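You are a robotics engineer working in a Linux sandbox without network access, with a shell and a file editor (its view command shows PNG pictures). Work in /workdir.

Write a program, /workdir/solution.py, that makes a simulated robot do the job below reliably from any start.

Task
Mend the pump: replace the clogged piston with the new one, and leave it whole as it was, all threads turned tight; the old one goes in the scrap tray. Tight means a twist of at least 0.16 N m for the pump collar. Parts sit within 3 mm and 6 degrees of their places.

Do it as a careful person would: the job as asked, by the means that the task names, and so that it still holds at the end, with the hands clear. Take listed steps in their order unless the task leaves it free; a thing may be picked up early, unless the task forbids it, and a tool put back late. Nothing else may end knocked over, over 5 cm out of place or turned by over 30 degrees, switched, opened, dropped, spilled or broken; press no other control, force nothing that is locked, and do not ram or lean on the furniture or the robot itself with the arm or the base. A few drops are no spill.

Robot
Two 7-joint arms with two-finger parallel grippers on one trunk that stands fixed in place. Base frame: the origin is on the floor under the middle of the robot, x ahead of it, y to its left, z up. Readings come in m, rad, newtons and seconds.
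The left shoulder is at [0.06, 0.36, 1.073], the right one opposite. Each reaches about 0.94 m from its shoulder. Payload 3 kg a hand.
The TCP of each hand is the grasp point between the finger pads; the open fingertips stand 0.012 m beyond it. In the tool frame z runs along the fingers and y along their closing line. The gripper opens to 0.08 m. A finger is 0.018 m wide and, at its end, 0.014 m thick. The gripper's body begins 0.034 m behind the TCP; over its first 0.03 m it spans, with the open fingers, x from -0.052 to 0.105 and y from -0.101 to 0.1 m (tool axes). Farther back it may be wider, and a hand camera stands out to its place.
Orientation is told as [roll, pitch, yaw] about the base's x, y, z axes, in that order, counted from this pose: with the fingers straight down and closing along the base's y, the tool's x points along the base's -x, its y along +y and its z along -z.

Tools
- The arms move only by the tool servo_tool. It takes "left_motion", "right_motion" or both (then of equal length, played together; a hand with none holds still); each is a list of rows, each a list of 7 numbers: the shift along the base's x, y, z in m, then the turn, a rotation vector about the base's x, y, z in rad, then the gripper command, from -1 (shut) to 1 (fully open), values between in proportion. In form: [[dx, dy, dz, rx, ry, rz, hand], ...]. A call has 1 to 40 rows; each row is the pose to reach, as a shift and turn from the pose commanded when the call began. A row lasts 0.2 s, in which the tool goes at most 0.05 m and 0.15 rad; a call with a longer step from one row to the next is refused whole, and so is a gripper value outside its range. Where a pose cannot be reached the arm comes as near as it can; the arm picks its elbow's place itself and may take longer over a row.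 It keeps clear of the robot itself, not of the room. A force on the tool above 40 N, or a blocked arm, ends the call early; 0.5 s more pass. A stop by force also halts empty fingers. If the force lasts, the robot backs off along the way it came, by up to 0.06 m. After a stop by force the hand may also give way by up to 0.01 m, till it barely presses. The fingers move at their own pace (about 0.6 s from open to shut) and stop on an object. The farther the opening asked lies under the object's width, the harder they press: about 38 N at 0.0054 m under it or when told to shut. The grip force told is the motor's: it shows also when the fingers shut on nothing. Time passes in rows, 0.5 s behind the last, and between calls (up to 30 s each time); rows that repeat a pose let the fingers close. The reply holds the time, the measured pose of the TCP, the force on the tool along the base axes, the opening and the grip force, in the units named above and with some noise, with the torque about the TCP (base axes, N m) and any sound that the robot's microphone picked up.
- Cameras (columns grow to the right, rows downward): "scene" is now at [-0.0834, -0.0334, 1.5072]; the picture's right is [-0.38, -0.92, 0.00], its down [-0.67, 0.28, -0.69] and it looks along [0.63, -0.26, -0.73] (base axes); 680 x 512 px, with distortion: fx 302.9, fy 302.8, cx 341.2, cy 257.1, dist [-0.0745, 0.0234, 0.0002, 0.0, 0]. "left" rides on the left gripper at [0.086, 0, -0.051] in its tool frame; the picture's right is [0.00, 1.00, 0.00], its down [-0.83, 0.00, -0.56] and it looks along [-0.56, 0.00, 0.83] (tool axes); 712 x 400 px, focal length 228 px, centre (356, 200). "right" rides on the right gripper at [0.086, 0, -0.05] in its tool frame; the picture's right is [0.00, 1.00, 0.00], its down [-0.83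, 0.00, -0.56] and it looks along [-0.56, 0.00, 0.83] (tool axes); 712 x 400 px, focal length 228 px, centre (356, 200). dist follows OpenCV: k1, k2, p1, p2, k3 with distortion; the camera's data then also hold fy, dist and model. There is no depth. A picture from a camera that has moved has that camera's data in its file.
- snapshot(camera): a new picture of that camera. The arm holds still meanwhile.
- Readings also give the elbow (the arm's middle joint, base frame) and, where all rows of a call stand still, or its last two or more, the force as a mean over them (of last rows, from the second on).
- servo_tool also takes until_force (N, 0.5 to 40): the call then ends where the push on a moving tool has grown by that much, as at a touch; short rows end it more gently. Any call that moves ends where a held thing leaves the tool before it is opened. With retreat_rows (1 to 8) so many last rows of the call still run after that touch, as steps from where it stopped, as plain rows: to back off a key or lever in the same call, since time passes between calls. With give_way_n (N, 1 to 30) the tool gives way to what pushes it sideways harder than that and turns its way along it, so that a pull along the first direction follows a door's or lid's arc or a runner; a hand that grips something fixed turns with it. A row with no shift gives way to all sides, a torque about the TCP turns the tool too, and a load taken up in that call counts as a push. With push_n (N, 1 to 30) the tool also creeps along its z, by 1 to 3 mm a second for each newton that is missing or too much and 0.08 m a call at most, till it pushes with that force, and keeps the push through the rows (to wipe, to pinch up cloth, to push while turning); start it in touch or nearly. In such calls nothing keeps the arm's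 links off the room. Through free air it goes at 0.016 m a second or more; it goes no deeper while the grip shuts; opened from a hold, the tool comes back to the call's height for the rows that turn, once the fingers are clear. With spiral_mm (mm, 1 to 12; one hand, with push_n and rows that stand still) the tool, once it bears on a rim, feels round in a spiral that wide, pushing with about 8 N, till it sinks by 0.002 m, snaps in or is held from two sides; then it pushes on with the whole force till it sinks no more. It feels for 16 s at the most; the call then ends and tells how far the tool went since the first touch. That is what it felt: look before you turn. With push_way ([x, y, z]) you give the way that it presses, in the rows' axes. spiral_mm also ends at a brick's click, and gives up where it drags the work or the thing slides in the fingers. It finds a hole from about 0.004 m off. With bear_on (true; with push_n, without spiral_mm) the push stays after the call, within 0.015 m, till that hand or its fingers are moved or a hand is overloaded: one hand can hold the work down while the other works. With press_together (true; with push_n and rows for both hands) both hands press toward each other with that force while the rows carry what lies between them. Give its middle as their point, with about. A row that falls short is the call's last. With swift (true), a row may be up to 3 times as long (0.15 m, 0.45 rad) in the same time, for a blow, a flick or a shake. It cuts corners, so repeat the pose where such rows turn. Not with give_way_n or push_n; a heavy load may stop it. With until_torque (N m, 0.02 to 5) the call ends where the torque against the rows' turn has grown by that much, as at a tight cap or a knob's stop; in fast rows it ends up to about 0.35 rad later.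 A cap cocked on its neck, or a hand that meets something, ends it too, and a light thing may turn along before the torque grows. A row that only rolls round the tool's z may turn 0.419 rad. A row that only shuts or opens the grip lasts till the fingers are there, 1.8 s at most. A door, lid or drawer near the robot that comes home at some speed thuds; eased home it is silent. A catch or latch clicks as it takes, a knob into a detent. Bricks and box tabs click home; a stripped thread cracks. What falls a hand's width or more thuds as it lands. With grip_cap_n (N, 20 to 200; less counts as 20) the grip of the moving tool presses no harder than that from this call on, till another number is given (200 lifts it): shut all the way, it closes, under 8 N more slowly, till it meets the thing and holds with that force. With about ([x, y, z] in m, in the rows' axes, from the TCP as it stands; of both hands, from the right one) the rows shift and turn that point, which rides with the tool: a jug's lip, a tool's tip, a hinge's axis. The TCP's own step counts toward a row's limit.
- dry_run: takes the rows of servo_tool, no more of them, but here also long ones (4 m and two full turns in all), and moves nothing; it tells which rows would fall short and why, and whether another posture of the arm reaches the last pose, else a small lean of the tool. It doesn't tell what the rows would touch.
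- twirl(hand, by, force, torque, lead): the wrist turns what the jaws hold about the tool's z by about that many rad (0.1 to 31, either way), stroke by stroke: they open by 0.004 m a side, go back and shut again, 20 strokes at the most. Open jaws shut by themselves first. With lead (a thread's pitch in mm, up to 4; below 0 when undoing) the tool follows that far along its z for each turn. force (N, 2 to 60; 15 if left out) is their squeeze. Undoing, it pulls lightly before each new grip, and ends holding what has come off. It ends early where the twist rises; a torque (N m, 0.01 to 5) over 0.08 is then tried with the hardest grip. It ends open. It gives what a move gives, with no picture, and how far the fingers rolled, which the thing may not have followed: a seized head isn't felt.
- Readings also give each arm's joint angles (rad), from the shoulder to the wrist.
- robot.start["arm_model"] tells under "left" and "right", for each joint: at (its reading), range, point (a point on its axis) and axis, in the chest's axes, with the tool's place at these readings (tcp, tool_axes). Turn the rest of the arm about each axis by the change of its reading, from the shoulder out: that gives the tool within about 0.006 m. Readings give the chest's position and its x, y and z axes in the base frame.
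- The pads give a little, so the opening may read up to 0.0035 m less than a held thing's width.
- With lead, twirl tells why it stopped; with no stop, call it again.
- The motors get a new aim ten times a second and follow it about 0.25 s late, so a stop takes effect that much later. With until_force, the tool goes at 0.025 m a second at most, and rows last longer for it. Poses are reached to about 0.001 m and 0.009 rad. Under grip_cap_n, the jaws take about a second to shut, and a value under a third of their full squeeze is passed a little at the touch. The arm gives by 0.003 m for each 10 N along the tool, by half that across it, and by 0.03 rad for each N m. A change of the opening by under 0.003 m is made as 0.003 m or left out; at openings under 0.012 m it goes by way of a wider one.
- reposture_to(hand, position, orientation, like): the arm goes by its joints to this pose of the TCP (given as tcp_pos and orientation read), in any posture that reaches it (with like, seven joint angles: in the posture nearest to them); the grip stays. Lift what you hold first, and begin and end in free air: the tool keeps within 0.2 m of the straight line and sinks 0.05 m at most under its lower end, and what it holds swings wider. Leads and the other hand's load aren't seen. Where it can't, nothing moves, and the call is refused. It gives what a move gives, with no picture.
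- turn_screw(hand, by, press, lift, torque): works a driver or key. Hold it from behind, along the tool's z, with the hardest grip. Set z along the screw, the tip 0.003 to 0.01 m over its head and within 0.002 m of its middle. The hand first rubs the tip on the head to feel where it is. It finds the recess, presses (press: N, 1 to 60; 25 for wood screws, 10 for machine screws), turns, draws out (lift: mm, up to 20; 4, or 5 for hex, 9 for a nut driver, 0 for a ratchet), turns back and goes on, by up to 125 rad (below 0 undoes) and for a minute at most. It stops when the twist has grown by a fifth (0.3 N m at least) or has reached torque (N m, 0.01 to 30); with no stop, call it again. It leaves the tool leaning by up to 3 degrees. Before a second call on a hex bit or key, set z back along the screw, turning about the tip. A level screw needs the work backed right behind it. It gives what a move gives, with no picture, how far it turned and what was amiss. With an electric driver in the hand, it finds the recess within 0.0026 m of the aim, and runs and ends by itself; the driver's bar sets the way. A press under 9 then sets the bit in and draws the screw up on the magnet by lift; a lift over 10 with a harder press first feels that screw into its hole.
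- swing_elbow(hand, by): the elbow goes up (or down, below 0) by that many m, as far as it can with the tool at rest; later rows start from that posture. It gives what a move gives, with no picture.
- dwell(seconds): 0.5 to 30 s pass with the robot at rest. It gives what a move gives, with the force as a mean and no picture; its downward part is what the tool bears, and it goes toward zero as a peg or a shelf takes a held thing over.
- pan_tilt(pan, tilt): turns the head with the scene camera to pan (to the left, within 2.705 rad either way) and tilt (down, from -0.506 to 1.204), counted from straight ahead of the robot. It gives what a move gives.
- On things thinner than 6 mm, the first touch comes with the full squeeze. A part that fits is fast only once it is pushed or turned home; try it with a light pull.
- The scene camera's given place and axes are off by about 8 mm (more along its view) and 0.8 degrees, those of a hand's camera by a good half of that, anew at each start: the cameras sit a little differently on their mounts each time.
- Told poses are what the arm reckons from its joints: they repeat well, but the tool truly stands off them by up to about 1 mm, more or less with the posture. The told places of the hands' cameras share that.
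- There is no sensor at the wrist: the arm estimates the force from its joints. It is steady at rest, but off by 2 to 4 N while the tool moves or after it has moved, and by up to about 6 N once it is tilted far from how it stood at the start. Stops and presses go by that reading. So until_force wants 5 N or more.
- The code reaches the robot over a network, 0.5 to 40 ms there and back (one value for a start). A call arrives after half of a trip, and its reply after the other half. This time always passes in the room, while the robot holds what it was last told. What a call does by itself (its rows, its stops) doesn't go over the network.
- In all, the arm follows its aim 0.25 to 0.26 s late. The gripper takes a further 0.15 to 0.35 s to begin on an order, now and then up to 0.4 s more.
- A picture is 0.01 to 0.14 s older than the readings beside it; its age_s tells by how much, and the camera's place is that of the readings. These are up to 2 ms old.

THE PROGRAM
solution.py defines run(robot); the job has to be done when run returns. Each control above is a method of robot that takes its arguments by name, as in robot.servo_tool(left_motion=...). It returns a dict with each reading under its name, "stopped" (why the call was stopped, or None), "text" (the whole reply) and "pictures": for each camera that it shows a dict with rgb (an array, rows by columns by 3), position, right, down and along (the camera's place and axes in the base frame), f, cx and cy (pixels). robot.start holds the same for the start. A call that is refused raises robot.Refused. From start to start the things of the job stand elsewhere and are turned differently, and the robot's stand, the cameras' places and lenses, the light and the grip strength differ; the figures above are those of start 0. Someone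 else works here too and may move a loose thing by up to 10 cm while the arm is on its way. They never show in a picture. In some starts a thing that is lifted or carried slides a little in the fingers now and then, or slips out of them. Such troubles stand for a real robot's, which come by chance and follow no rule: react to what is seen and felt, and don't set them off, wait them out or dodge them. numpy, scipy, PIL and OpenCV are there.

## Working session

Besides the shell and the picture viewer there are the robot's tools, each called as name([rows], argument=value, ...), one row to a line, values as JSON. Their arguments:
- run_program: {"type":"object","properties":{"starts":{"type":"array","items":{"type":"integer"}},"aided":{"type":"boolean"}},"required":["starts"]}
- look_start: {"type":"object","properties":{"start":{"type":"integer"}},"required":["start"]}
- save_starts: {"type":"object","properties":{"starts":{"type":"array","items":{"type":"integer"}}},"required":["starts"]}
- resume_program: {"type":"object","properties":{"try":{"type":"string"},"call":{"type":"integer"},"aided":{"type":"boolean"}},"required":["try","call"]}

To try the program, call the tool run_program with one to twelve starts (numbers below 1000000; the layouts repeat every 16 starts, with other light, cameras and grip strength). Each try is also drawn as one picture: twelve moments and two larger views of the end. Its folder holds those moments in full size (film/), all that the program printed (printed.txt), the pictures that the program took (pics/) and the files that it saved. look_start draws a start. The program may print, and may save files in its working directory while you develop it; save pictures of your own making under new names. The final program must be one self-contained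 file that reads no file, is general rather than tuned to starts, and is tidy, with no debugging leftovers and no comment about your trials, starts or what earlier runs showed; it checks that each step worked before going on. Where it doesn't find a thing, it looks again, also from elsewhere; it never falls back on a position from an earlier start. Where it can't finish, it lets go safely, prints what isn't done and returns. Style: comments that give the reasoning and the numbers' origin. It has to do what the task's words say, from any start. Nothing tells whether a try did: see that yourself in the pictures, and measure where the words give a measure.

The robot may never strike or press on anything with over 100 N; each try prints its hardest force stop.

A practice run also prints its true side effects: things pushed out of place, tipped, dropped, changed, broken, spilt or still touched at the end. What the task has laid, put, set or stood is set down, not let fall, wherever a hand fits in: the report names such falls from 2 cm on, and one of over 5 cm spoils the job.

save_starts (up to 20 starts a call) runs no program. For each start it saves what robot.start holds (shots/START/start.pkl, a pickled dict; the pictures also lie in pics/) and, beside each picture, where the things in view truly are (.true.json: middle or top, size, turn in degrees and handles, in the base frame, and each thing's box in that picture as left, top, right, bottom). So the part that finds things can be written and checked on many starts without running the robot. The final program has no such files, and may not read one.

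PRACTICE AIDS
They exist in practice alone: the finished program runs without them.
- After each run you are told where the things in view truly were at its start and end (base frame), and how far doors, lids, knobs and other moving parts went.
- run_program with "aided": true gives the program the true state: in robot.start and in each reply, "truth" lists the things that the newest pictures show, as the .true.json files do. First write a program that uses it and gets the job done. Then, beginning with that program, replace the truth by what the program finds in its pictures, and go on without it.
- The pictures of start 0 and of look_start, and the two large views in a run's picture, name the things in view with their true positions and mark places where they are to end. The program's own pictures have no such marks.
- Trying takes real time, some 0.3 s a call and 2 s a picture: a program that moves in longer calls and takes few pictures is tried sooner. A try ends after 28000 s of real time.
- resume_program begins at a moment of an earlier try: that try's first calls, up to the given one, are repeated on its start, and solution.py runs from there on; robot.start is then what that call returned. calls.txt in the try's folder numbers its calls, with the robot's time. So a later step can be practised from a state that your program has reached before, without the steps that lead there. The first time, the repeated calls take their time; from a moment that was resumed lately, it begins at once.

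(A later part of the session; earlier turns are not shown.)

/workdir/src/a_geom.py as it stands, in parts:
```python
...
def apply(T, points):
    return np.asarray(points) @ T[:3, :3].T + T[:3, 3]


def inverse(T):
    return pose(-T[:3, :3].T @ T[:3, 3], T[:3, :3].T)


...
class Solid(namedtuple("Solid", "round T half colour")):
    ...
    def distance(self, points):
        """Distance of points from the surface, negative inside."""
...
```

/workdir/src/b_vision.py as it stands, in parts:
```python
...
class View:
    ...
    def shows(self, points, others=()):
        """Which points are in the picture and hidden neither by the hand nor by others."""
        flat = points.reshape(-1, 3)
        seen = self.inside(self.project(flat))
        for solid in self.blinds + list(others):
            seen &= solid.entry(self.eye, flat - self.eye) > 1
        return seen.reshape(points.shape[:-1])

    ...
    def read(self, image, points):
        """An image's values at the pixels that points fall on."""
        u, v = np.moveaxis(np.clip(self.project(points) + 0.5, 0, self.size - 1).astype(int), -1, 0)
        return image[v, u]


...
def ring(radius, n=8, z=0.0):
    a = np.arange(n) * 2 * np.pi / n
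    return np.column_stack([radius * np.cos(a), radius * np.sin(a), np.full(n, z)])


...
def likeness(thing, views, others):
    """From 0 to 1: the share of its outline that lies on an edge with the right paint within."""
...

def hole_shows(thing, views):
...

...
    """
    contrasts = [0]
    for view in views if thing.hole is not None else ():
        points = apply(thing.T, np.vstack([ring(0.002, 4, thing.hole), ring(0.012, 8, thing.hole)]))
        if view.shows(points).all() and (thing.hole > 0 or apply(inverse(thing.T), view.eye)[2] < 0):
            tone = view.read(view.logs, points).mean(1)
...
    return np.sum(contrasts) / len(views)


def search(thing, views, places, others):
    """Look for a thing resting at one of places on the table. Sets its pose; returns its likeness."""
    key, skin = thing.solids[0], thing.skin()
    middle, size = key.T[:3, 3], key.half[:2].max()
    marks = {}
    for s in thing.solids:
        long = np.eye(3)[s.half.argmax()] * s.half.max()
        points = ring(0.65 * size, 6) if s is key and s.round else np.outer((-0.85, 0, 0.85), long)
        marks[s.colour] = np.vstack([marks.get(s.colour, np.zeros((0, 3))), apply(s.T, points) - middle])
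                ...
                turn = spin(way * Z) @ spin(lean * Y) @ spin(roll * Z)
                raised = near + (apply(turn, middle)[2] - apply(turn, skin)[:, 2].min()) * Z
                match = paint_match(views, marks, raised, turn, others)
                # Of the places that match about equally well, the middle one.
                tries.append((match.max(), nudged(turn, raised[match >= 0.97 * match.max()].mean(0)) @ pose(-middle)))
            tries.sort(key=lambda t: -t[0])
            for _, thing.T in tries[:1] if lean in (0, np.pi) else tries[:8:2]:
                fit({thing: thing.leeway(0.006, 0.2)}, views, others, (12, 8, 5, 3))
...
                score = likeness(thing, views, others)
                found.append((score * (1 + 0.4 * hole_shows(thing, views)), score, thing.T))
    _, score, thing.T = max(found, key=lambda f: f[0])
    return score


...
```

```bash
cd /workdir; python3 - <<'E'
s=open('src/b_vision.py').read()
a=s.index("def hole_shows");b=s.index("def search(thing")
s=s[:a]+'''def hole_shows(thing, views):
    """How well the collar's hole or the head's socket shows: outlines hardly tell top from bottom.

    Both are dark, but for the hole of an overturned collar, which shows the lit table.
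    """
    contrasts = [0]
    for view in views if thing.hole is not None else ():
        points = apply(thing.T, np.vstack([ring(0.002, 4, thing.hole), ring(0.012, 8, thing.hole)]))
        if view.shows(points).all() and (thing.hole > 0 or apply(inverse(thing.T), view.eye)[2] < 0):
            tone = view.read(view.logs, points).mean(1)
            lit = 1 if thing.hole > 0 and thing.T[2, 2] < 0.7 else -1
            contrasts.append(np.clip(lit * (tone[:4].mean() - np.median(tone[4:])), -0.3, 0.6))
    return np.sum(contrasts) / len(views)


'''+s[b:]
s=s.replace('''                score = likeness(thing, views, others)
''','''                if min(s.distance(apply(thing.T, skin)).min() for s in others) < -0.008:
                    continue  # it cannot lie inside something else
                score = likeness(thing, views, others)
''')
open('src/b_vision.py','w').write(s)
E
python3 t11.py; cat src/b_vision.py | sed -n 1,140p
```

```text
011_start0 leaflet [-0.08  0.26  0.08] [0.22 0.18 0.1 ] 0.88
 | p tray 0.78 [-2 -2  0] 0/0 | cup 0.82 [197 -19  -1] 0/None | piston 0.86 [ 2 -2  1] 0/0 | piston 0.31 - 102/0 | collar 0.37 - 77/0 | p head 0.60 [ 428 -129 -129] 88/0
013_start1 leaflet [-0.02  0.25  0.08] [0.22 0.18 0.1 ] 0.9
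 | p tray 0.78 [-2 -2  1] 0/0 | cup 0.80 [197 -20  -1] 0/None | piston 0.85 [ 0 -2  2] 0/0 | piston 0.30 - 85/0 | collar 0.42 - 78/0 | p head 0.63 [  50 -135 -140] 96/0
 | p tray 0.70 [ 0 -2  2] 0/0 | cup 0.05 - 0/None | piston 0.84 [ 0 -2  2] 0/0 | piston 0.78 [ 0 -1 -1] 0/0 | collar 0.96 [ 0 -2  2] 0/0 | p head 0.77 [-2 -3  2] 0/0
013_start2 leaflet [-0.05  0.25  0.08] [0.22 0.18 0.1 ] 0.9
 | p tray 0.81 [2 1 0] 0/0 | cup 0.85 [ 126 -153   -1] 0/None | piston 0.89 [ 4 -1  1] 0/0 | piston 0.31 - 97/0 | collar 0.50 [-392  141  -65] 94/0 | p head 0.54 [ -55 -129 -137] 98/0
013_start5 leaflet [0.1  0.23 0.09] [0.23 0.18 0.1 ] 0.87
 | p tray 0.71 [-3  0  0] 0/0 | cup 0.82 [197 -20  -1] 0/None | piston 0.86 [-1 -2  1] 0/0 | piston 0.32 - 97/0 | collar 0.44 - 104/0 | p head 0.59 [ 280 -133 -135] 92/0
 | p tray 0.63 [-42  -1   0] 0/0 | cup 0.73 [204 -20   0] 0/None | piston 0.87 [-1 -3 -2] 98/98 | piston 0.39 - 0/0 | collar 0.72 [-1 -2  1] 180/180 | p head 0.91 [-1 -2  0] 0/0
 | p tray 0.68 [-2  0  0] 0/0 | cup 0.68 [197 -20   0] 0/None | piston 0.79 [-1 -1  0] 101/98 | piston 0.31 - 95/0 | collar 0.72 [-1 -1  1] 180/180 | p head 0.63 [372 191   0] 90/0
013_start8 leaflet [0.01 0.25 0.08] [0.22 0.18 0.1 ] 0.86
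 | p tray 0.80 [0 0 0] 0/0 | cup 0.57 [192 -25   0] 0/None | piston 0.84 [1 0 1] 0/0 | piston 0.37 - 100/0 | collar 0.40 - 102/0 | p head 0.62 [ 418 -131 -131] 180/0
 | p tray 0.80 [1 1 0] 0/0 | cup 0.20 - 0/None | piston 0.90 [1 1 1] 0/0 | piston 0.81 [ 1  2 -3] 0/0 | collar 0.95 [2 0 0] 0/0 | p head 0.82 [ 3 -2  1] 0/0
013_start10 leaflet [-0.01  0.26  0.07] [0.24 0.18 0.1 ] 0.85
 | p tray 0.82 [0 1 0] 0/0 | cup 0.81 [ 124 -153   -1] 0/None | piston 0.86 [ 0 -2  1] 0/0 | piston 0.31 - 105/0 | collar 0.57 [-393  139  -66] 80/0 | p head 0.57 [ -56 -129 -135] 97/0
013_start12 leaflet [-0.08  0.25  0.08] [0.22 0.18 0.1 ] 0.9
 | p tray 0.83 [-3 -1  0] 0/0 | cup 0.79 [197 -20  -1] 0/None | piston 0.85 [ 0 -1  1] 0/0 | piston 0.26 - 100/0 | collar 0.47 [ -74 -182  -71] 102/0 | p head 0.59 [ 383 -142 -131] 180/0
 | p tray 0.92 [-35  -1   1] 0/0 | cup 0.73 [196 -19   0] 0/None | piston 0.89 [-1 -1  1] 93/98 | piston 0.68 [-9  1 -2] 0/0 | collar 0.55 [-15  52 -64] 88/0 | p head 0.96 [-1 -1  1] 180/180
 | p tray 0.65 [-2 -1  1] 0/0 | cup 0.47 [193 -25   0] 0/None | piston 0.89 [-1  0 -1] 96/95 | piston 0.26 [-7  1 -2] 0/0 | collar 0.65 [  6  59 -83] 180/0 | p head 0.57 [510 -24  -1] 95/0


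# ----------------------------------------------------------------------------
# Seeing. Things are found by their colours and then measured by laying the
# outline of their model on the edges in the pictures.
# ----------------------------------------------------------------------------
# Middle and spread of each paint as (log red/green, log blue/green, log
# brightness), after the camera's colour cast and gain have been taken out.
COLOURS = {
    "table": ((0.15, 0.19, -0.05), (0.19, 0.10, 0.55)),
    "navy": ((-0.21, 0.24, -0.85), (0.12, 0.12, 0.50)),
    "blue": ((-0.48, 0.52, -0.55), (0.22, 0.22, 0.70)),
    "pink": ((0.62, 0.33, -0.30), (0.30, 0.16, 0.80)),
    "maroon": ((0.42, 0.12, -0.50), (0.24, 0.12, 0.80)),
    "red": ((1.15, 0.00, -0.80), (0.45, 0.16, 0.80)),
    "brass": ((0.22, -0.50, -0.20), (0.14, 0.25, 0.70)),
    "dark": ((0.02, 0.05, -1.20), (0.14, 0.14, 0.55)),
    "white": ((0.02, 0.00, 0.00), (0.08, 0.08, 0.60)),
}
# Brightness and two colour differences: white on lilac differs mainly in the latter.
CONTRAST = np.array([[0.3, 0.5, 0.2], [1.5, -1.5, 0], [0, -1.5, 1.5]], np.float32)


class View:
    """One picture with its camera. blinds are the robot's own parts in front of it."""

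    def __init__(self, picture, grey, mount=np.eye(4), blinds=()):
        rgb, self.f = np.asarray(picture["rgb"], np.uint8), picture["f"]
        self.middle = np.array([picture["cx"], picture["cy"]], float)
        self.size = np.array(rgb.shape[1::-1])
        self.logs = np.log(cv2.GaussianBlur(rgb.astype(np.float32), (0, 0), 0.7) + 8)
        self.sharp = rgb.astype(np.float32) @ CONTRAST.T
        axes = np.array([picture[k] for k in ("right", "down", "along")], float).T
        self.told = pose(picture["position"], Rotation.from_matrix(axes).as_matrix())
        self.T, self.grey, self.blinds, self.shades = self.told @ mount, grey, list(blinds), {}

    @property
    def eye(self):
        return self.T[:3, 3]

    def project(self, points):
        q = apply(inverse(self.T), points)
        return self.middle + self.f * q[..., :2] / np.maximum(q[..., 2:], 1e-4)

    def rays(self, pixels):
        return np.column_stack([(pixels - self.middle) / self.f, np.ones(len(pixels))]) @ self.T[:3, :3].T

    def inside(self, pixels):
        return ((pixels > 2) & (pixels < self.size - 3)).all(-1)

    def shows(self, points, others=()):
        """Which points are in the picture and hidden neither by the hand nor by others."""
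        flat = points.reshape(-1, 3)
        seen = self.inside(self.project(flat))
        for solid in self.blinds + list(others):
            seen &= solid.entry(self.eye, flat - self.eye) > 1
        return seen.reshape(points.shape[:-1])

    def shade(self, colour, slack=1.0):
        """For each pixel, from 0 to 1, how well it matches a paint (with slack, also in shadow)."""
        if (colour, slack) not in self.shades:
            r, g, b = np.moveaxis(self.logs - np.float32(self.grey), -1, 0)
            tone = r - g, b - g, np.maximum((r + g + b) / 3, -1.3)  # darker than the collar is all one
            off = sum(((f - m) / s) ** 2 for f, m, s in zip(tone, *COLOURS[colour]))
            self.shades[colour, slack] = (1 / (1 + (off / slack ** 2) ** 3)).astype(np.float32)
        return self.shades[colour, slack]

    def read(self, image, points):
        """An image's values at the pixels that points fall on."""
        u, v = np.moveaxis(np.clip(self.project(points) + 0.5, 0, self.size - 1).astype(int), -1, 0)
        return image[v, u]


def outline(view, solids, others):
    """The visible outline of solids: points, pixels, outward normals and paints."""
    points, pixels, normals, owner = [], [], [], []
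    for k, solid in enumerate(solids):
        step = 4 * norm(solid.T[:3, 3] - view.eye) / view.f  # a sample every 4 pixels
        P, tangent = solid.edges(view.eye, step)
        uv = view.project(P)
        along = (view.project(P + 0.01 * step * tangent) - uv) * 100
        keep = view.inside(uv) & (norm(along) > 1) & (solid.colour is not None)
        n = along[keep, ::-1] * (1, -1) / norm(along[keep])[:, None]
        n *= np.sign(((uv[keep] - view.project(solid.T[:3, 3])) * n).sum(1))[:, None]
        points.append(P[keep]), pixels.append(uv[keep]), normals.append(n), owner.append(np.full(len(n), k))
    points, pixels, normals, owner = map(np.concatenate, (points, pixels, normals, owner))
    # A line counts where the ray just inside it meets its own solid first and
    # the ray just outside meets another paint.
    everything = solids + others + view.blinds
    paints = np.array([str(s.colour) for s in everything] + [""])
    rays = view.rays(np.vstack([pixels - normals, pixels + 2 * normals]))
    depth = np.array([s.entry(view.eye, rays) for s in everything] + [np.full(len(rays), 1e9)])
    inner, outer = depth.argmin(0).reshape(2, -1)
    keep = (inner == owner) & (paints[outer] != paints[owner])
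    return points[keep], pixels[keep], normals[keep], paints[owner[keep]]


def find_edges(view, pixels, normals, paints, reach):
    """Offset (pixels, outward) and clarity of the best edge across each outline point."""
    steps = np.arange(-reach - 3, reach + 3.1, 0.5)
    grid = (pixels[:, None] + steps[:, None] * normals[:, None]).astype(np.float32)
    side = np.float32(normals[:, None, ::-1] * (1.2, -1.2))

    def profile(image):
        return sum(cv2.remap(image, grid + k * side, None, cv2.INTER_LINEAR) for k in (-1, 0, 1)) / 3

    colours = profile(view.sharp)
    slope = norm(colours[:, 2:] - colours[:, :-2])[:, 3:-3]
    within, beyond = np.zeros((2,) + slope.shape)
    for paint in set(paints):
        these = paints == paint
        within[these] = profile(view.shade(paint, 2.0))[these, :-8]
        beyond[these] = profile(view.shade(paint))[these, 8:]
    # An edge is a peak of the slope with the right paint within it, and best none beyond.
    clarity = np.minimum(slope / 12, 1) * within * (1 - 0.6 * beyond)
    peak = (slope[:, 1:-1] >= slope[:, :-2]) & (slope[:, 1:-1] > slope[:, 2:])
    offsets = steps[5:-5]
    merit = peak * clarity[:, 1:-1] * np.sqrt(slope[:, 1:-1]) / (1 + (offsets / reach) ** 2)
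    i, k = np.arange(len(pixels)), merit.argmax(1)
    a, b, c = slope[i, k], slope[i, k + 1], slope[i, k + 2]
    fine = np.clip((c - a) / np.maximum(2 * (2 * b - a - c), 1e-6), -0.5, 0.5)
    return offsets[k] + 0.5 * fine, clarity[i, k + 1] * peak[i, k]


def fit(free, views, others=(), reaches=(8, 5, 3, 2), mount=None):
    """Move things till their outlines lie on the edges in all views.

    free maps each thing to its freedom. With mount (the camera's freedom on the
    hand) that is solved for too and left in the views.
    """
    things, first, eye = list(free), [t.T for t in free], [v.T for v in views]
    x = np.zeros(6 * len(things) + 6)
    for reach in reaches:
        rows, offsets, weights = [np.zeros((0, len(x)))], [[]], [[]]
        for view in views:
            for k, thing in enumerate(things):
                rest = [s for t in things if t is not thing for s in t.placed()] + list(others)
                P, uv, n, paints = outline(view, thing.placed(), rest)
                if not len(P):
                    continue
```

```bash
cd /workdir; ls; ls src; cat src/a_geom.py src/a_things.py
```

```text
ba.py
d0.pkl
ds.py
dv.py
e1.py
e2.py
e2base.py
e3.py
lib.py
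m1.py
m2.py
mont.py
pics
runs
shots
solution.py
src
start0
t1.py
t10.py
t11.py
t2.py
t3.py
t4.py
t5.py
t6.py
t7.py
t8.py
t9.py
v
vt.py
a_geom.py
a_things.py
b_vision.py
from collections import namedtuple

import cv2
import numpy as np
from scipy import ndimage
from scipy.spatial.transform import Rotation

# ----------------------------------------------------------------------------
# Geometry. A pose is a 4x4 matrix; lengths are in m, angles in rad.
# ----------------------------------------------------------------------------
X, Y, Z = np.eye(3)


def pose(place=(0, 0, 0), turn=(0, 0, 0)):
    """Pose from a position and a rotation (vector or matrix)."""
    turn = np.asarray(turn, float)
    T = np.eye(4)
    T[:3, :3] = turn if turn.ndim == 2 else cv2.Rodrigues(turn)[0]
    T[:3, 3] = place
    return T


def spin(turn):
    return pose(turn=turn)


def apply(T, points):
    return np.asarray(points) @ T[:3, :3].T + T[:3, 3]


def inverse(T):
    return pose(-T[:3, :3].T @ T[:3, 3], T[:3, :3].T)


def rotvec(T):
    return Rotation.from_matrix(T[:3, :3]).as_rotvec()


def norm(v):
    return np.linalg.norm(v, axis=-1)


def angle(a, b):
    return np.arctan2(norm(np.cross(a, b)), np.dot(a, b))


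def swing(a, b):
    """Rotation vector of the shortest turn that takes direction a to b."""
    axis = np.cross(a, b)
    return angle(a, b) * (axis / norm(axis) if norm(axis) > 1e-9 else X)


def heading(v):
    return np.arctan2(v[1], v[0])


def wrap(a):
    return (a + np.pi) % (2 * np.pi) - np.pi


def nudged(T, shift=(0, 0, 0), turn=(0, 0, 0)):
    """T shifted along, and turned about its own origin round, the base axes."""
    return pose(T[:3, 3] + shift, spin(turn)[:3, :3] @ T[:3, :3])


def at_height(T, z):
    return nudged(T, (z - T[2, 3]) * Z)


class Solid(namedtuple("Solid", "round T half colour")):
    """A cylinder along its own z (round) or a box, with its half sizes."""

    def placed(self, T):
        return self._replace(T=T @ self.T)

    def entry(self, origin, rays):
        """How far along each ray the solid begins; infinite for a miss."""
        o, d = apply(inverse(self.T), origin), rays @ self.T[:3, :3] + 1e-12
        a, b = (-self.half - o) / d, (self.half - o) / d
        near, far = np.minimum(a, b).max(1), np.maximum(a, b).min(1)
        if self.round:
            dd, od = d[:, 0] ** 2 + d[:, 1] ** 2, d[:, :2] @ o[:2]
            square = od ** 2 - dd * (o[:2] @ o[:2] - self.half[0] ** 2)
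            root = np.sqrt(np.maximum(square, 0))
            near, far = np.maximum(near, (-od - root) / dd), np.minimum(far, (-od + root) / dd)
        return np.where((near < far) & (near > 0), near, np.inf)

    def distance(self, points):
        """Distance of points from the surface, negative inside."""
        q = np.abs(apply(inverse(self.T), points))
        if self.round:
            q = np.stack([np.hypot(q[..., 0], q[..., 1]), q[..., 2]], -1) - self.half[1:]
        else:
            q = q - self.half
        return norm(np.maximum(q, 0)) + np.minimum(q.max(-1), 0)

    def edges(self, eye, step):
        """Points and tangents on all lines that can form the outline seen from eye."""
        points, tangents = [], []

        def line(middle, k):
            n = max(2, int(2 * self.half[k] / step))
            along = ((np.arange(n) + 0.5) / n * 2 - 1) * self.half[k]
            points.append(middle + np.outer(along, np.eye(3)[k]))
            tangents.append(np.tile(np.eye(3)[k], (n, 1)))

        if self.round:
            r, _, h = self.half
            a = np.linspace(0, 2 * np.pi, max(8, int(2 * np.pi * r / step)), endpoint=False)
            for z in (-h, h):
                points.append(np.stack([r * np.cos(a), r * np.sin(a), z + 0 * a], 1))
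                tangents.append(np.stack([-np.sin(a), np.cos(a), 0 * a], 1))
            e = apply(inverse(self.T), eye)
            if norm(e[:2]) > r:
                for a in heading(e) + np.array([-1, 1]) * np.arccos(r / norm(e[:2])):
                    line(r * np.array([np.cos(a), np.sin(a), 0]), 2)
        else:
            for k in range(3):
                for signs in ((0, 1, 1), (0, 1, -1), (0, -1, 1), (0, -1, -1)):
                    line(np.roll(signs, k) * self.half, k)
        return apply(self.T, np.vstack(points)), np.vstack(tangents) @ self.T[:3, :3].T


def rod(a, b, radius, colour=None):
    """Cylinder between two points, all in mm; a bare number is a height on the z axis."""
    a, b = (np.array(p if np.ndim(p) else (0, 0, p)) / 1000 for p in (a, b))
    half = np.array([radius / 1000, radius / 1000, norm(b - a) / 2])
    return Solid(True, pose((a + b) / 2, swing(Z, b - a)), half, colour)


def block(low, high, colour=None):
    """Box between two corners in mm."""
    low, high = np.array(low) / 1000, np.array(high) / 1000
    return Solid(False, pose((low + high) / 2), np.abs(high - low) / 2, colour)


# ----------------------------------------------------------------------------
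# The things of the job and the hand. Sizes (mm) are the parts' own, measured
# from close pictures; each thing's origin is the middle of its underside.
# ----------------------------------------------------------------------------
def freedom(shift, turn, axes=np.eye(4)):
    """How far a pose may be off (one sigma), along and about the given axes."""
    return np.kron(np.eye(2), axes[:3, :3]) * np.r_[np.ones(3) * shift, np.ones(3) * turn]


class Thing:
    """A rigid thing: solids in its own frame, and its pose T once that is known.

    The first solid is the one that it is looked for by. rests are the ways it
    can lie on a flat top, each as (lean of its axis, turn about that axis).
    hole is the height of the face that has a hole in its middle.
    """

    def __init__(self, name, solids, rests=((0, 0),), hole=None, T=None):
        self.name, self.solids, self.rests, self.hole, self.T = name, solids, rests, hole, T

    def leeway(self, shift, turn):
        """Freedom of a resting thing: along and round on the top, hardly up or over."""
        tipped = 0.005 if abs(self.T[2, 2]) > 0.999 else 0.08
        return freedom((shift, shift, 0.0005 + 0.03 * tipped), (tipped, tipped, turn))

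    def placed(self, T=None):
        return [s.placed(self.T if T is None else T) for s in self.solids]

    def skin(self, step=0.006):
        """Points on the edges of all its solids, in its own frame."""
        return np.vstack([s.edges(s.T[:3, 3] + eye, step)[0] for s in self.solids for eye in (X, Y)])


def piston(foot, stem):
    return [rod(0, 15, 15.1, foot), rod(15, 73, 7.1, stem), rod(73, 83.8, 5, stem), rod(83.8, 85, 3.8, stem)]


HEAD = [rod(0, 20.8, 16.1, "white"), rod(20.8, 24, 13.6, "white"),
        rod((10, 0, 17), (47, 0, 17), 4.5, "white"), rod((46, 0, 17), (52.2, 0, 8), 4.5, "white")]
COLLAR = [rod(0, 17, 26.3, "dark"), rod(17, 20, 26.7, "dark")]
HOLDER = [block((-60.7, -40.5, 0), (60.7, 40.5, 6), "navy"), block((-82.6, -12.3, 0), (82.6, 12.3, 1.5), "navy"),
          block((21, -20.3, 6), (41.6, 20.3, 59.5), "navy"), block((-41.6, -20.3, 6), (-21, 20.3, 59.5), "navy"),
          rod(32, 87, 20.4, "white"), rod(87, 97.5, 22.2, "white")]
TRAY = [block((-82, -56, 0), (82, 56, 4), "red"),
        block((-85, -60, 4), (85, -54, 28), "red"), block((-85, 54, 4), (85, 60, 28), "red"),
        block((-85, -54, 4), (-79, 54, 28), "red"), block((79, -54, 4), (85, 54, 28), "red")]
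CUP = [rod(2, 11, 20, "brass"), block((-30, -26, 0), (30, 26, 2), "brass")]

# Heights (m) over the table: where each part's underside sits in the whole pump,
# the rim of the barrel, and the length of a piston.
PISTON_SEAT, COLLAR_SEAT, HEAD_SEAT, RIM, PISTON_LENGTH = 0.058, 0.0835, 0.132, 0.1005, 0.085
PALM, FINGERTIP, FULLY_OPEN = 0.034, 0.012, 0.08  # from the robot's data sheet


def hand_solids(opening):
    """The hand in the tool frame: pads, fingers, body, camera and wrist."""
    gap = 500 * opening
    pads = [block((-9, s * gap, -3), (9, s * (gap + 15), 12), "dark") for s in (-1, 1)]
    fingers = [rod((0, s * (gap + 14), -3), (0, s * (gap + 31), -40), 10, "white") for s in (-1, 1)]
    return pads + fingers + [block((-52, -101, -110), (33, 101, -34)), block((33, -22, -130), (112, 22, -36)),
                             rod(-110, -290, 65)]
```

```bash
cd /workdir; cat src/b_vision.py
```

```text
# ----------------------------------------------------------------------------
# Seeing. Things are found by their colours and then measured by laying the
# outline of their model on the edges in the pictures.
# ----------------------------------------------------------------------------
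# Middle and spread of each paint as (log red/green, log blue/green, log
# brightness), after the camera's colour cast and gain have been taken out.
COLOURS = {
    "table": ((0.15, 0.19, -0.05), (0.19, 0.10, 0.55)),
    "navy": ((-0.21, 0.24, -0.85), (0.12, 0.12, 0.50)),
    "blue": ((-0.48, 0.52, -0.55), (0.22, 0.22, 0.70)),
    "pink": ((0.62, 0.33, -0.30), (0.30, 0.16, 0.80)),
    "maroon": ((0.42, 0.12, -0.50), (0.24, 0.12, 0.80)),
    "red": ((1.15, 0.00, -0.80), (0.45, 0.16, 0.80)),
    "brass": ((0.22, -0.50, -0.20), (0.14, 0.25, 0.70)),
    "dark": ((0.02, 0.05, -1.20), (0.14, 0.14, 0.55)),
    "white": ((0.02, 0.00, 0.00), (0.08, 0.08, 0.60)),
}
# Brightness and two colour differences: white on lilac differs mainly in the latter.
CONTRAST = np.array([[0.3, 0.5, 0.2], [1.5, -1.5, 0], [0, -1.5, 1.5]], np.float32)


class View:
    """One picture with its camera. blinds are the robot's own parts in front of it."""

    def __init__(self, picture, grey, mount=np.eye(4), blinds=()):
        rgb, self.f = np.asarray(picture["rgb"], np.uint8), picture["f"]
        self.middle = np.array([picture["cx"], picture["cy"]], float)
        self.size = np.array(rgb.shape[1::-1])
        self.logs = np.log(cv2.GaussianBlur(rgb.astype(np.float32), (0, 0), 0.7) + 8)
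        self.sharp = rgb.astype(np.float32) @ CONTRAST.T
        axes = np.array([picture[k] for k in ("right", "down", "along")], float).T
        self.told = pose(picture["position"], Rotation.from_matrix(axes).as_matrix())
        self.T, self.grey, self.blinds, self.shades = self.told @ mount, grey, list(blinds), {}

    @property
    def eye(self):
        return self.T[:3, 3]

    def project(self, points):
        q = apply(inverse(self.T), points)
        return self.middle + self.f * q[..., :2] / np.maximum(q[..., 2:], 1e-4)

    def rays(self, pixels):
        return np.column_stack([(pixels - self.middle) / self.f, np.ones(len(pixels))]) @ self.T[:3, :3].T

    def inside(self, pixels):
        return ((pixels > 2) & (pixels < self.size - 3)).all(-1)

    def shows(self, points, others=()):
        """Which points are in the picture and hidden neither by the hand nor by others."""
        flat = points.reshape(-1, 3)
        seen = self.inside(self.project(flat))
        for solid in self.blinds + list(others):
            seen &= solid.entry(self.eye, flat - self.eye) > 1
        return seen.reshape(points.shape[:-1])

    def shade(self, colour, slack=1.0):
        """For each pixel, from 0 to 1, how well it matches a paint (with slack, also in shadow)."""
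        if (colour, slack) not in self.shades:
            r, g, b = np.moveaxis(self.logs - np.float32(self.grey), -1, 0)
            tone = r - g, b - g, np.maximum((r + g + b) / 3, -1.3)  # darker than the collar is all one
            off = sum(((f - m) / s) ** 2 for f, m, s in zip(tone, *COLOURS[colour]))
            self.shades[colour, slack] = (1 / (1 + (off / slack ** 2) ** 3)).astype(np.float32)
        return self.shades[colour, slack]

    def read(self, image, points):
        """An image's values at the pixels that points fall on."""
        u, v = np.moveaxis(np.clip(self.project(points) + 0.5, 0, self.size - 1).astype(int), -1, 0)
        return image[v, u]


def outline(view, solids, others):
    """The visible outline of solids: points, pixels, outward normals and paints."""
    points, pixels, normals, owner = [], [], [], []
    for k, solid in enumerate(solids):
        step = 4 * norm(solid.T[:3, 3] - view.eye) / view.f  # a sample every 4 pixels
        P, tangent = solid.edges(view.eye, step)
        uv = view.project(P)
        along = (view.project(P + 0.01 * step * tangent) - uv) * 100
        keep = view.inside(uv) & (norm(along) > 1) & (solid.colour is not None)
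        n = along[keep, ::-1] * (1, -1) / norm(along[keep])[:, None]
        n *= np.sign(((uv[keep] - view.project(solid.T[:3, 3])) * n).sum(1))[:, None]
        points.append(P[keep]), pixels.append(uv[keep]), normals.append(n), owner.append(np.full(len(n), k))
    points, pixels, normals, owner = map(np.concatenate, (points, pixels, normals, owner))
    # A line counts where the ray just inside it meets its own solid first and
    # the ray just outside meets another paint.
    everything = solids + others + view.blinds
    paints = np.array([str(s.colour) for s in everything] + [""])
    rays = view.rays(np.vstack([pixels - normals, pixels + 2 * normals]))
    depth = np.array([s.entry(view.eye, rays) for s in everything] + [np.full(len(rays), 1e9)])
    inner, outer = depth.argmin(0).reshape(2, -1)
    keep = (inner == owner) & (paints[outer] != paints[owner])
    return points[keep], pixels[keep], normals[keep], paints[owner[keep]]


def find_edges(view, pixels, normals, paints, reach):
    """Offset (pixels, outward) and clarity of the best edge across each outline point."""
    steps = np.arange(-reach - 3, reach + 3.1, 0.5)
    grid = (pixels[:, None] + steps[:, None] * normals[:, None]).astype(np.float32)
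    side = np.float32(normals[:, None, ::-1] * (1.2, -1.2))

    def profile(image):
        return sum(cv2.remap(image, grid + k * side, None, cv2.INTER_LINEAR) for k in (-1, 0, 1)) / 3

    colours = profile(view.sharp)
    slope = norm(colours[:, 2:] - colours[:, :-2])[:, 3:-3]
    within, beyond = np.zeros((2,) + slope.shape)
    for paint in set(paints):
        these = paints == paint
        within[these] = profile(view.shade(paint, 2.0))[these, :-8]
        beyond[these] = profile(view.shade(paint))[these, 8:]
    # An edge is a peak of the slope with the right paint within it, and best none beyond.
    clarity = np.minimum(slope / 12, 1) * within * (1 - 0.6 * beyond)
    peak = (slope[:, 1:-1] >= slope[:, :-2]) & (slope[:, 1:-1] > slope[:, 2:])
    offsets = steps[5:-5]
    merit = peak * clarity[:, 1:-1] * np.sqrt(slope[:, 1:-1]) / (1 + (offsets / reach) ** 2)
    i, k = np.arange(len(pixels)), merit.argmax(1)
    a, b, c = slope[i, k], slope[i, k + 1], slope[i, k + 2]
    fine = np.clip((c - a) / np.maximum(2 * (2 * b - a - c), 1e-6), -0.5, 0.5)
    return offsets[k] + 0.5 * fine, clarity[i, k + 1] * peak[i, k]


def fit(free, views, others=(), reaches=(8, 5, 3, 2), mount=None):
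    """Move things till their outlines lie on the edges in all views.

    free maps each thing to its freedom. With mount (the camera's freedom on the
    hand) that is solved for too and left in the views.
    """
    things, first, eye = list(free), [t.T for t in free], [v.T for v in views]
    x = np.zeros(6 * len(things) + 6)
    for reach in reaches:
        rows, offsets, weights = [np.zeros((0, len(x)))], [[]], [[]]
        for view in views:
            for k, thing in enumerate(things):
                rest = [s for t in things if t is not thing for s in t.placed()] + list(others)
                P, uv, n, paints = outline(view, thing.placed(), rest)
                if not len(P):
                    continue
                offset, clarity = find_edges(view, uv, n, paints, reach)
                # m: pixels across the edge for each m that the point moves.
                q = apply(inverse(view.T), P)
                m = np.column_stack([n, -(n * q[:, :2]).sum(1) / q[:, 2]]) * view.f / q[:, 2:]
                J = np.zeros((len(P), len(x)))
                if mount is not None:
                    J[:, -6:] = -np.hstack([m, np.cross(q, m)]) @ mount
                m = m @ view.T[:3, :3].T
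                J[:, 6 * k:6 * k + 6] = np.hstack([m, np.cross(P - thing.T[:3, 3], m)]) @ free[thing]
                rows.append(J), offsets.append(offset), weights.append(clarity)
        J, offset, clarity = map(np.concatenate, (rows, offsets, weights))
        step, left = np.zeros(len(x)), offset
        for scale in np.geomspace(reach, max(reach / 4, 0.7), 5):
            w = clarity / (1 + (left / scale) ** 2) ** 2  # stray edges lose their say
            step = np.linalg.solve((J.T * w) @ J + np.eye(len(x)), (J.T * w) @ offset - x)
            left = offset - J @ step
        x += step
        for k, thing in enumerate(things):
            thing.T = nudged(first[k], *(free[thing] @ x[6 * k:6 * k + 6]).reshape(2, 3))
        if mount is not None:
            for view, T in zip(views, eye):
                view.T = T @ pose(*(mount @ x[-6:]).reshape(2, 3))


def grid(*axes):
    return np.stack(np.meshgrid(*axes, indexing="ij"), -1).reshape(-1, len(axes))


def ring(radius, n=8, z=0.0):
    a = np.arange(n) * 2 * np.pi / n
    return np.column_stack([radius * np.cos(a), radius * np.sin(a), np.full(n, z)])


def peaks(places, scores, apart, count):
    """Indices of the best scores whose places are some way apart."""
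    scores, found = scores.copy(), []
    while len(found) < count and scores.max() > 0:
        found.append(scores.argmax())
        scores[norm(places - places[found[-1]]) < apart] = 0
    return found


def agreement(views, scores, seen):
    """Mean score over the views that show a place; few views count for less."""
    return (np.array(scores) * seen).sum(0) / (np.sum(seen, 0) + 0.15 * len(views))


def paint_match(views, marks, places, turn, others=()):
    """How well all marks (paint: points) show their paint, for a thing at each of places."""
    scores = [np.prod([view.read(view.shade(paint), places[:, None] + apply(turn, points)).mean(1)
                       for paint, points in marks.items()], 0) ** (1 / len(marks)) for view in views]
    return agreement(views, scores, [view.shows(places, others) for view in views])


def search_pump(views, table):
    """Rough pose of the holder, anywhere in the right arm's reach, and its score.

    The leaflet shows drawings of the same pump; only the real one has table all
    round it and stays in one place from view to view.
    """
    marks = {"navy": grid((-0.05, 0.05), (-0.03, 0, 0.03), (0.004,)), "dark": ring(0.021, 6, 0.095),
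             "table": np.vstack([grid((-0.075, 0.075), (-0.035, 0.035), (0,)), grid((-0.04, 0.04), (-0.052, 0.052), (0,))])}
    places = grid(np.arange(0.35, 0.95, 0.008), np.arange(-0.75, 0.35, 0.008), table + np.array([-0.02, 0, 0.02]))
    places = places[np.argsort(-paint_match(views, {"dark": marks["dark"]}, places, spin(0 * Z)))[:6000]]
    turns = [spin(a * Z) for a in np.arange(-90, 90, 7.5) * np.pi / 180]
    scores = np.array([paint_match(views, marks, places, turn) for turn in turns])
    k, i = np.unravel_index(scores.argmax(), scores.shape)
    return nudged(turns[k], places[i]), scores.max()


def likeness(thing, views, others):
    """From 0 to 1: the share of its outline that lies on an edge with the right paint within."""
    marks = []
    for view in views:
        _, uv, n, paints = outline(view, thing.placed(), list(others))
        if len(uv):
            offset, clarity = find_edges(view, uv, n, paints, 3)
            u, v = np.clip(uv + (offset[:, None] - 2.5) * n + 0.5, 0, view.size - 1).astype(int).T
            paint = np.array([view.shade(p, 1.3)[j, i] for p, i, j in zip(paints, u, v)])
            marks += list(paint * np.minimum(clarity / 0.4, 1) * (np.abs(offset) < 1.6))
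    return np.sum(marks) / max(len(marks), 25)


def hole_shows(thing, views):
    """How well the collar's hole or the head's socket shows: outlines hardly tell top from bottom.

    Both are dark, but for the hole of an overturned collar, which shows the lit table.
    """
    contrasts = [0]
    for view in views if thing.hole is not None else ():
        points = apply(thing.T, np.vstack([ring(0.002, 4, thing.hole), ring(0.012, 8, thing.hole)]))
        if view.shows(points).all() and (thing.hole > 0 or apply(inverse(thing.T), view.eye)[2] < 0):
            tone = view.read(view.logs, points).mean(1)
            lit = 1 if thing.hole > 0 and thing.T[2, 2] < 0.7 else -1
            contrasts.append(np.clip(lit * (tone[:4].mean() - np.median(tone[4:])), -0.3, 0.6))
    return np.sum(contrasts) / len(views)


def search(thing, views, places, others):
    """Look for a thing resting at one of places on the table. Sets its pose; returns its likeness."""
    key, skin = thing.solids[0], thing.skin()
    middle, size = key.T[:3, 3], key.half[:2].max()
    marks = {}
    for s in thing.solids:
        long = np.eye(3)[s.half.argmax()] * s.half.max()
        points = ring(0.65 * size, 6) if s is key and s.round else np.outer((-0.85, 0, 0.85), long)
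        marks[s.colour] = np.vstack([marks.get(s.colour, np.zeros((0, 3))), apply(s.T, points) - middle])
    # First: patches of the right paint and size that stand out from what is round them.
    spots, scores = places + 0.013 * Z, []
    for view in views:
        inner = spots[:, None] + ring(0.7 * key.half[:2].min(), 6)
        tone = view.read(view.logs, inner).mean(1, keepdims=True)
        contrast = np.minimum(norm(view.read(view.logs, spots[:, None] + ring(1.1 * size + 0.012)) - tone) / 0.2, 1)
        scores.append(view.read(view.shade(key.colour), inner).mean(1) * contrast.mean(1) ** 2)
    scores = agreement(views, scores, [view.shows(spots, others) for view in views])
    # Then at each patch: for each way of lying the likeliest heading, laid on the edges.
    found = [(0, 0, None)]
    for i in peaks(places, scores * (scores > 0.4 * scores.max()), 0.025, 4):
        near = places[i] + grid(*[np.linspace(-1, 1, 9) * max(0.01, 0.35 * size)] * 2, (0,))
        for lean, roll in thing.rests:
            tries = []
            for way in np.arange(0, 2 * np.pi, 0.2):
                turn = spin(way * Z) @ spin(lean * Y) @ spin(roll * Z)
                raised = near + (apply(turn, middle)[2] - apply(turn, skin)[:, 2].min()) * Z
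                match = paint_match(views, marks, raised, turn, others)
                # Of the places that match about equally well, the middle one.
                tries.append((match.max(), nudged(turn, raised[match >= 0.97 * match.max()].mean(0)) @ pose(-middle)))
            tries.sort(key=lambda t: -t[0])
            for _, thing.T in tries[:1] if lean in (0, np.pi) else tries[:8:2]:
                fit({thing: thing.leeway(0.006, 0.2)}, views, others, (12, 8, 5, 3))
                if min(s.distance(apply(thing.T, skin)).min() for s in others) < -0.008:
                    continue  # it cannot lie inside something else
                score = likeness(thing, views, others)
                found.append((score * (1 + 0.4 * hole_shows(thing, views)), score, thing.T))
    _, score, thing.T = max(found, key=lambda f: f[0])
    return score


def search_leaflet(views, frame):
    """The leaflet that leans beside the pump, as a solid, or None.

    Its face is the plane on which all views show the same print.
    """
    face = grid(np.linspace(-0.09, 0.09, 37), np.linspace(0.03, 0.2, 35), (0,))
    prints = [cv2.GaussianBlur(view.logs.mean(2), (0, 0), 1.5) for view in views]

    def plane(way, off, lean):
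        return frame @ spin(way * Z) @ pose(off * Y, (np.pi / 2 - lean) * X)

    def sameness(guess):
        points = apply(plane(*guess), face)
        rows = np.array([v.read(p, points) for v, p in zip(views, prints) if v.inside(v.project(points)).mean() > 0.8])
        if len(rows) < 3:
            return 0
        rows -= rows.mean(1, keepdims=True)
        rows /= norm(rows)[:, None] + 1e-9
        return (norm(rows.sum(0)) ** 2 - len(rows)) / (len(rows) * (len(rows) - 1))

    best = max(grid((0, np.pi), np.arange(0.04, 0.2, 0.008), np.arange(0.2, 0.8, 0.08)), key=sameness)
    for step in (1, 0.5, 0.25):
        best = max(best + step * grid(*[np.arange(-2, 3)] * 3) * (0.03, 0.004, 0.03), key=sameness)
    if sameness(best) < 0.35:
        return None
    # It reaches along its foot to where the table shows again.
    along = np.arange(-0.4, 0.401, 0.01)
    foot = apply(plane(*best), grid(along, (0.03,), (0,)))
    table = agreement(views, [v.read(v.shade("table"), foot) for v in views], [v.shows(foot) for v in views]) > 0.5
    ends = along[table & (along < -0.05)].max(initial=-0.4), along[table & (along > 0.05)].min(initial=0.4)
    return block((1000 * ends[0], -20, -200), (1000 * ends[1], 330, 0)).placed(plane(*best))
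```

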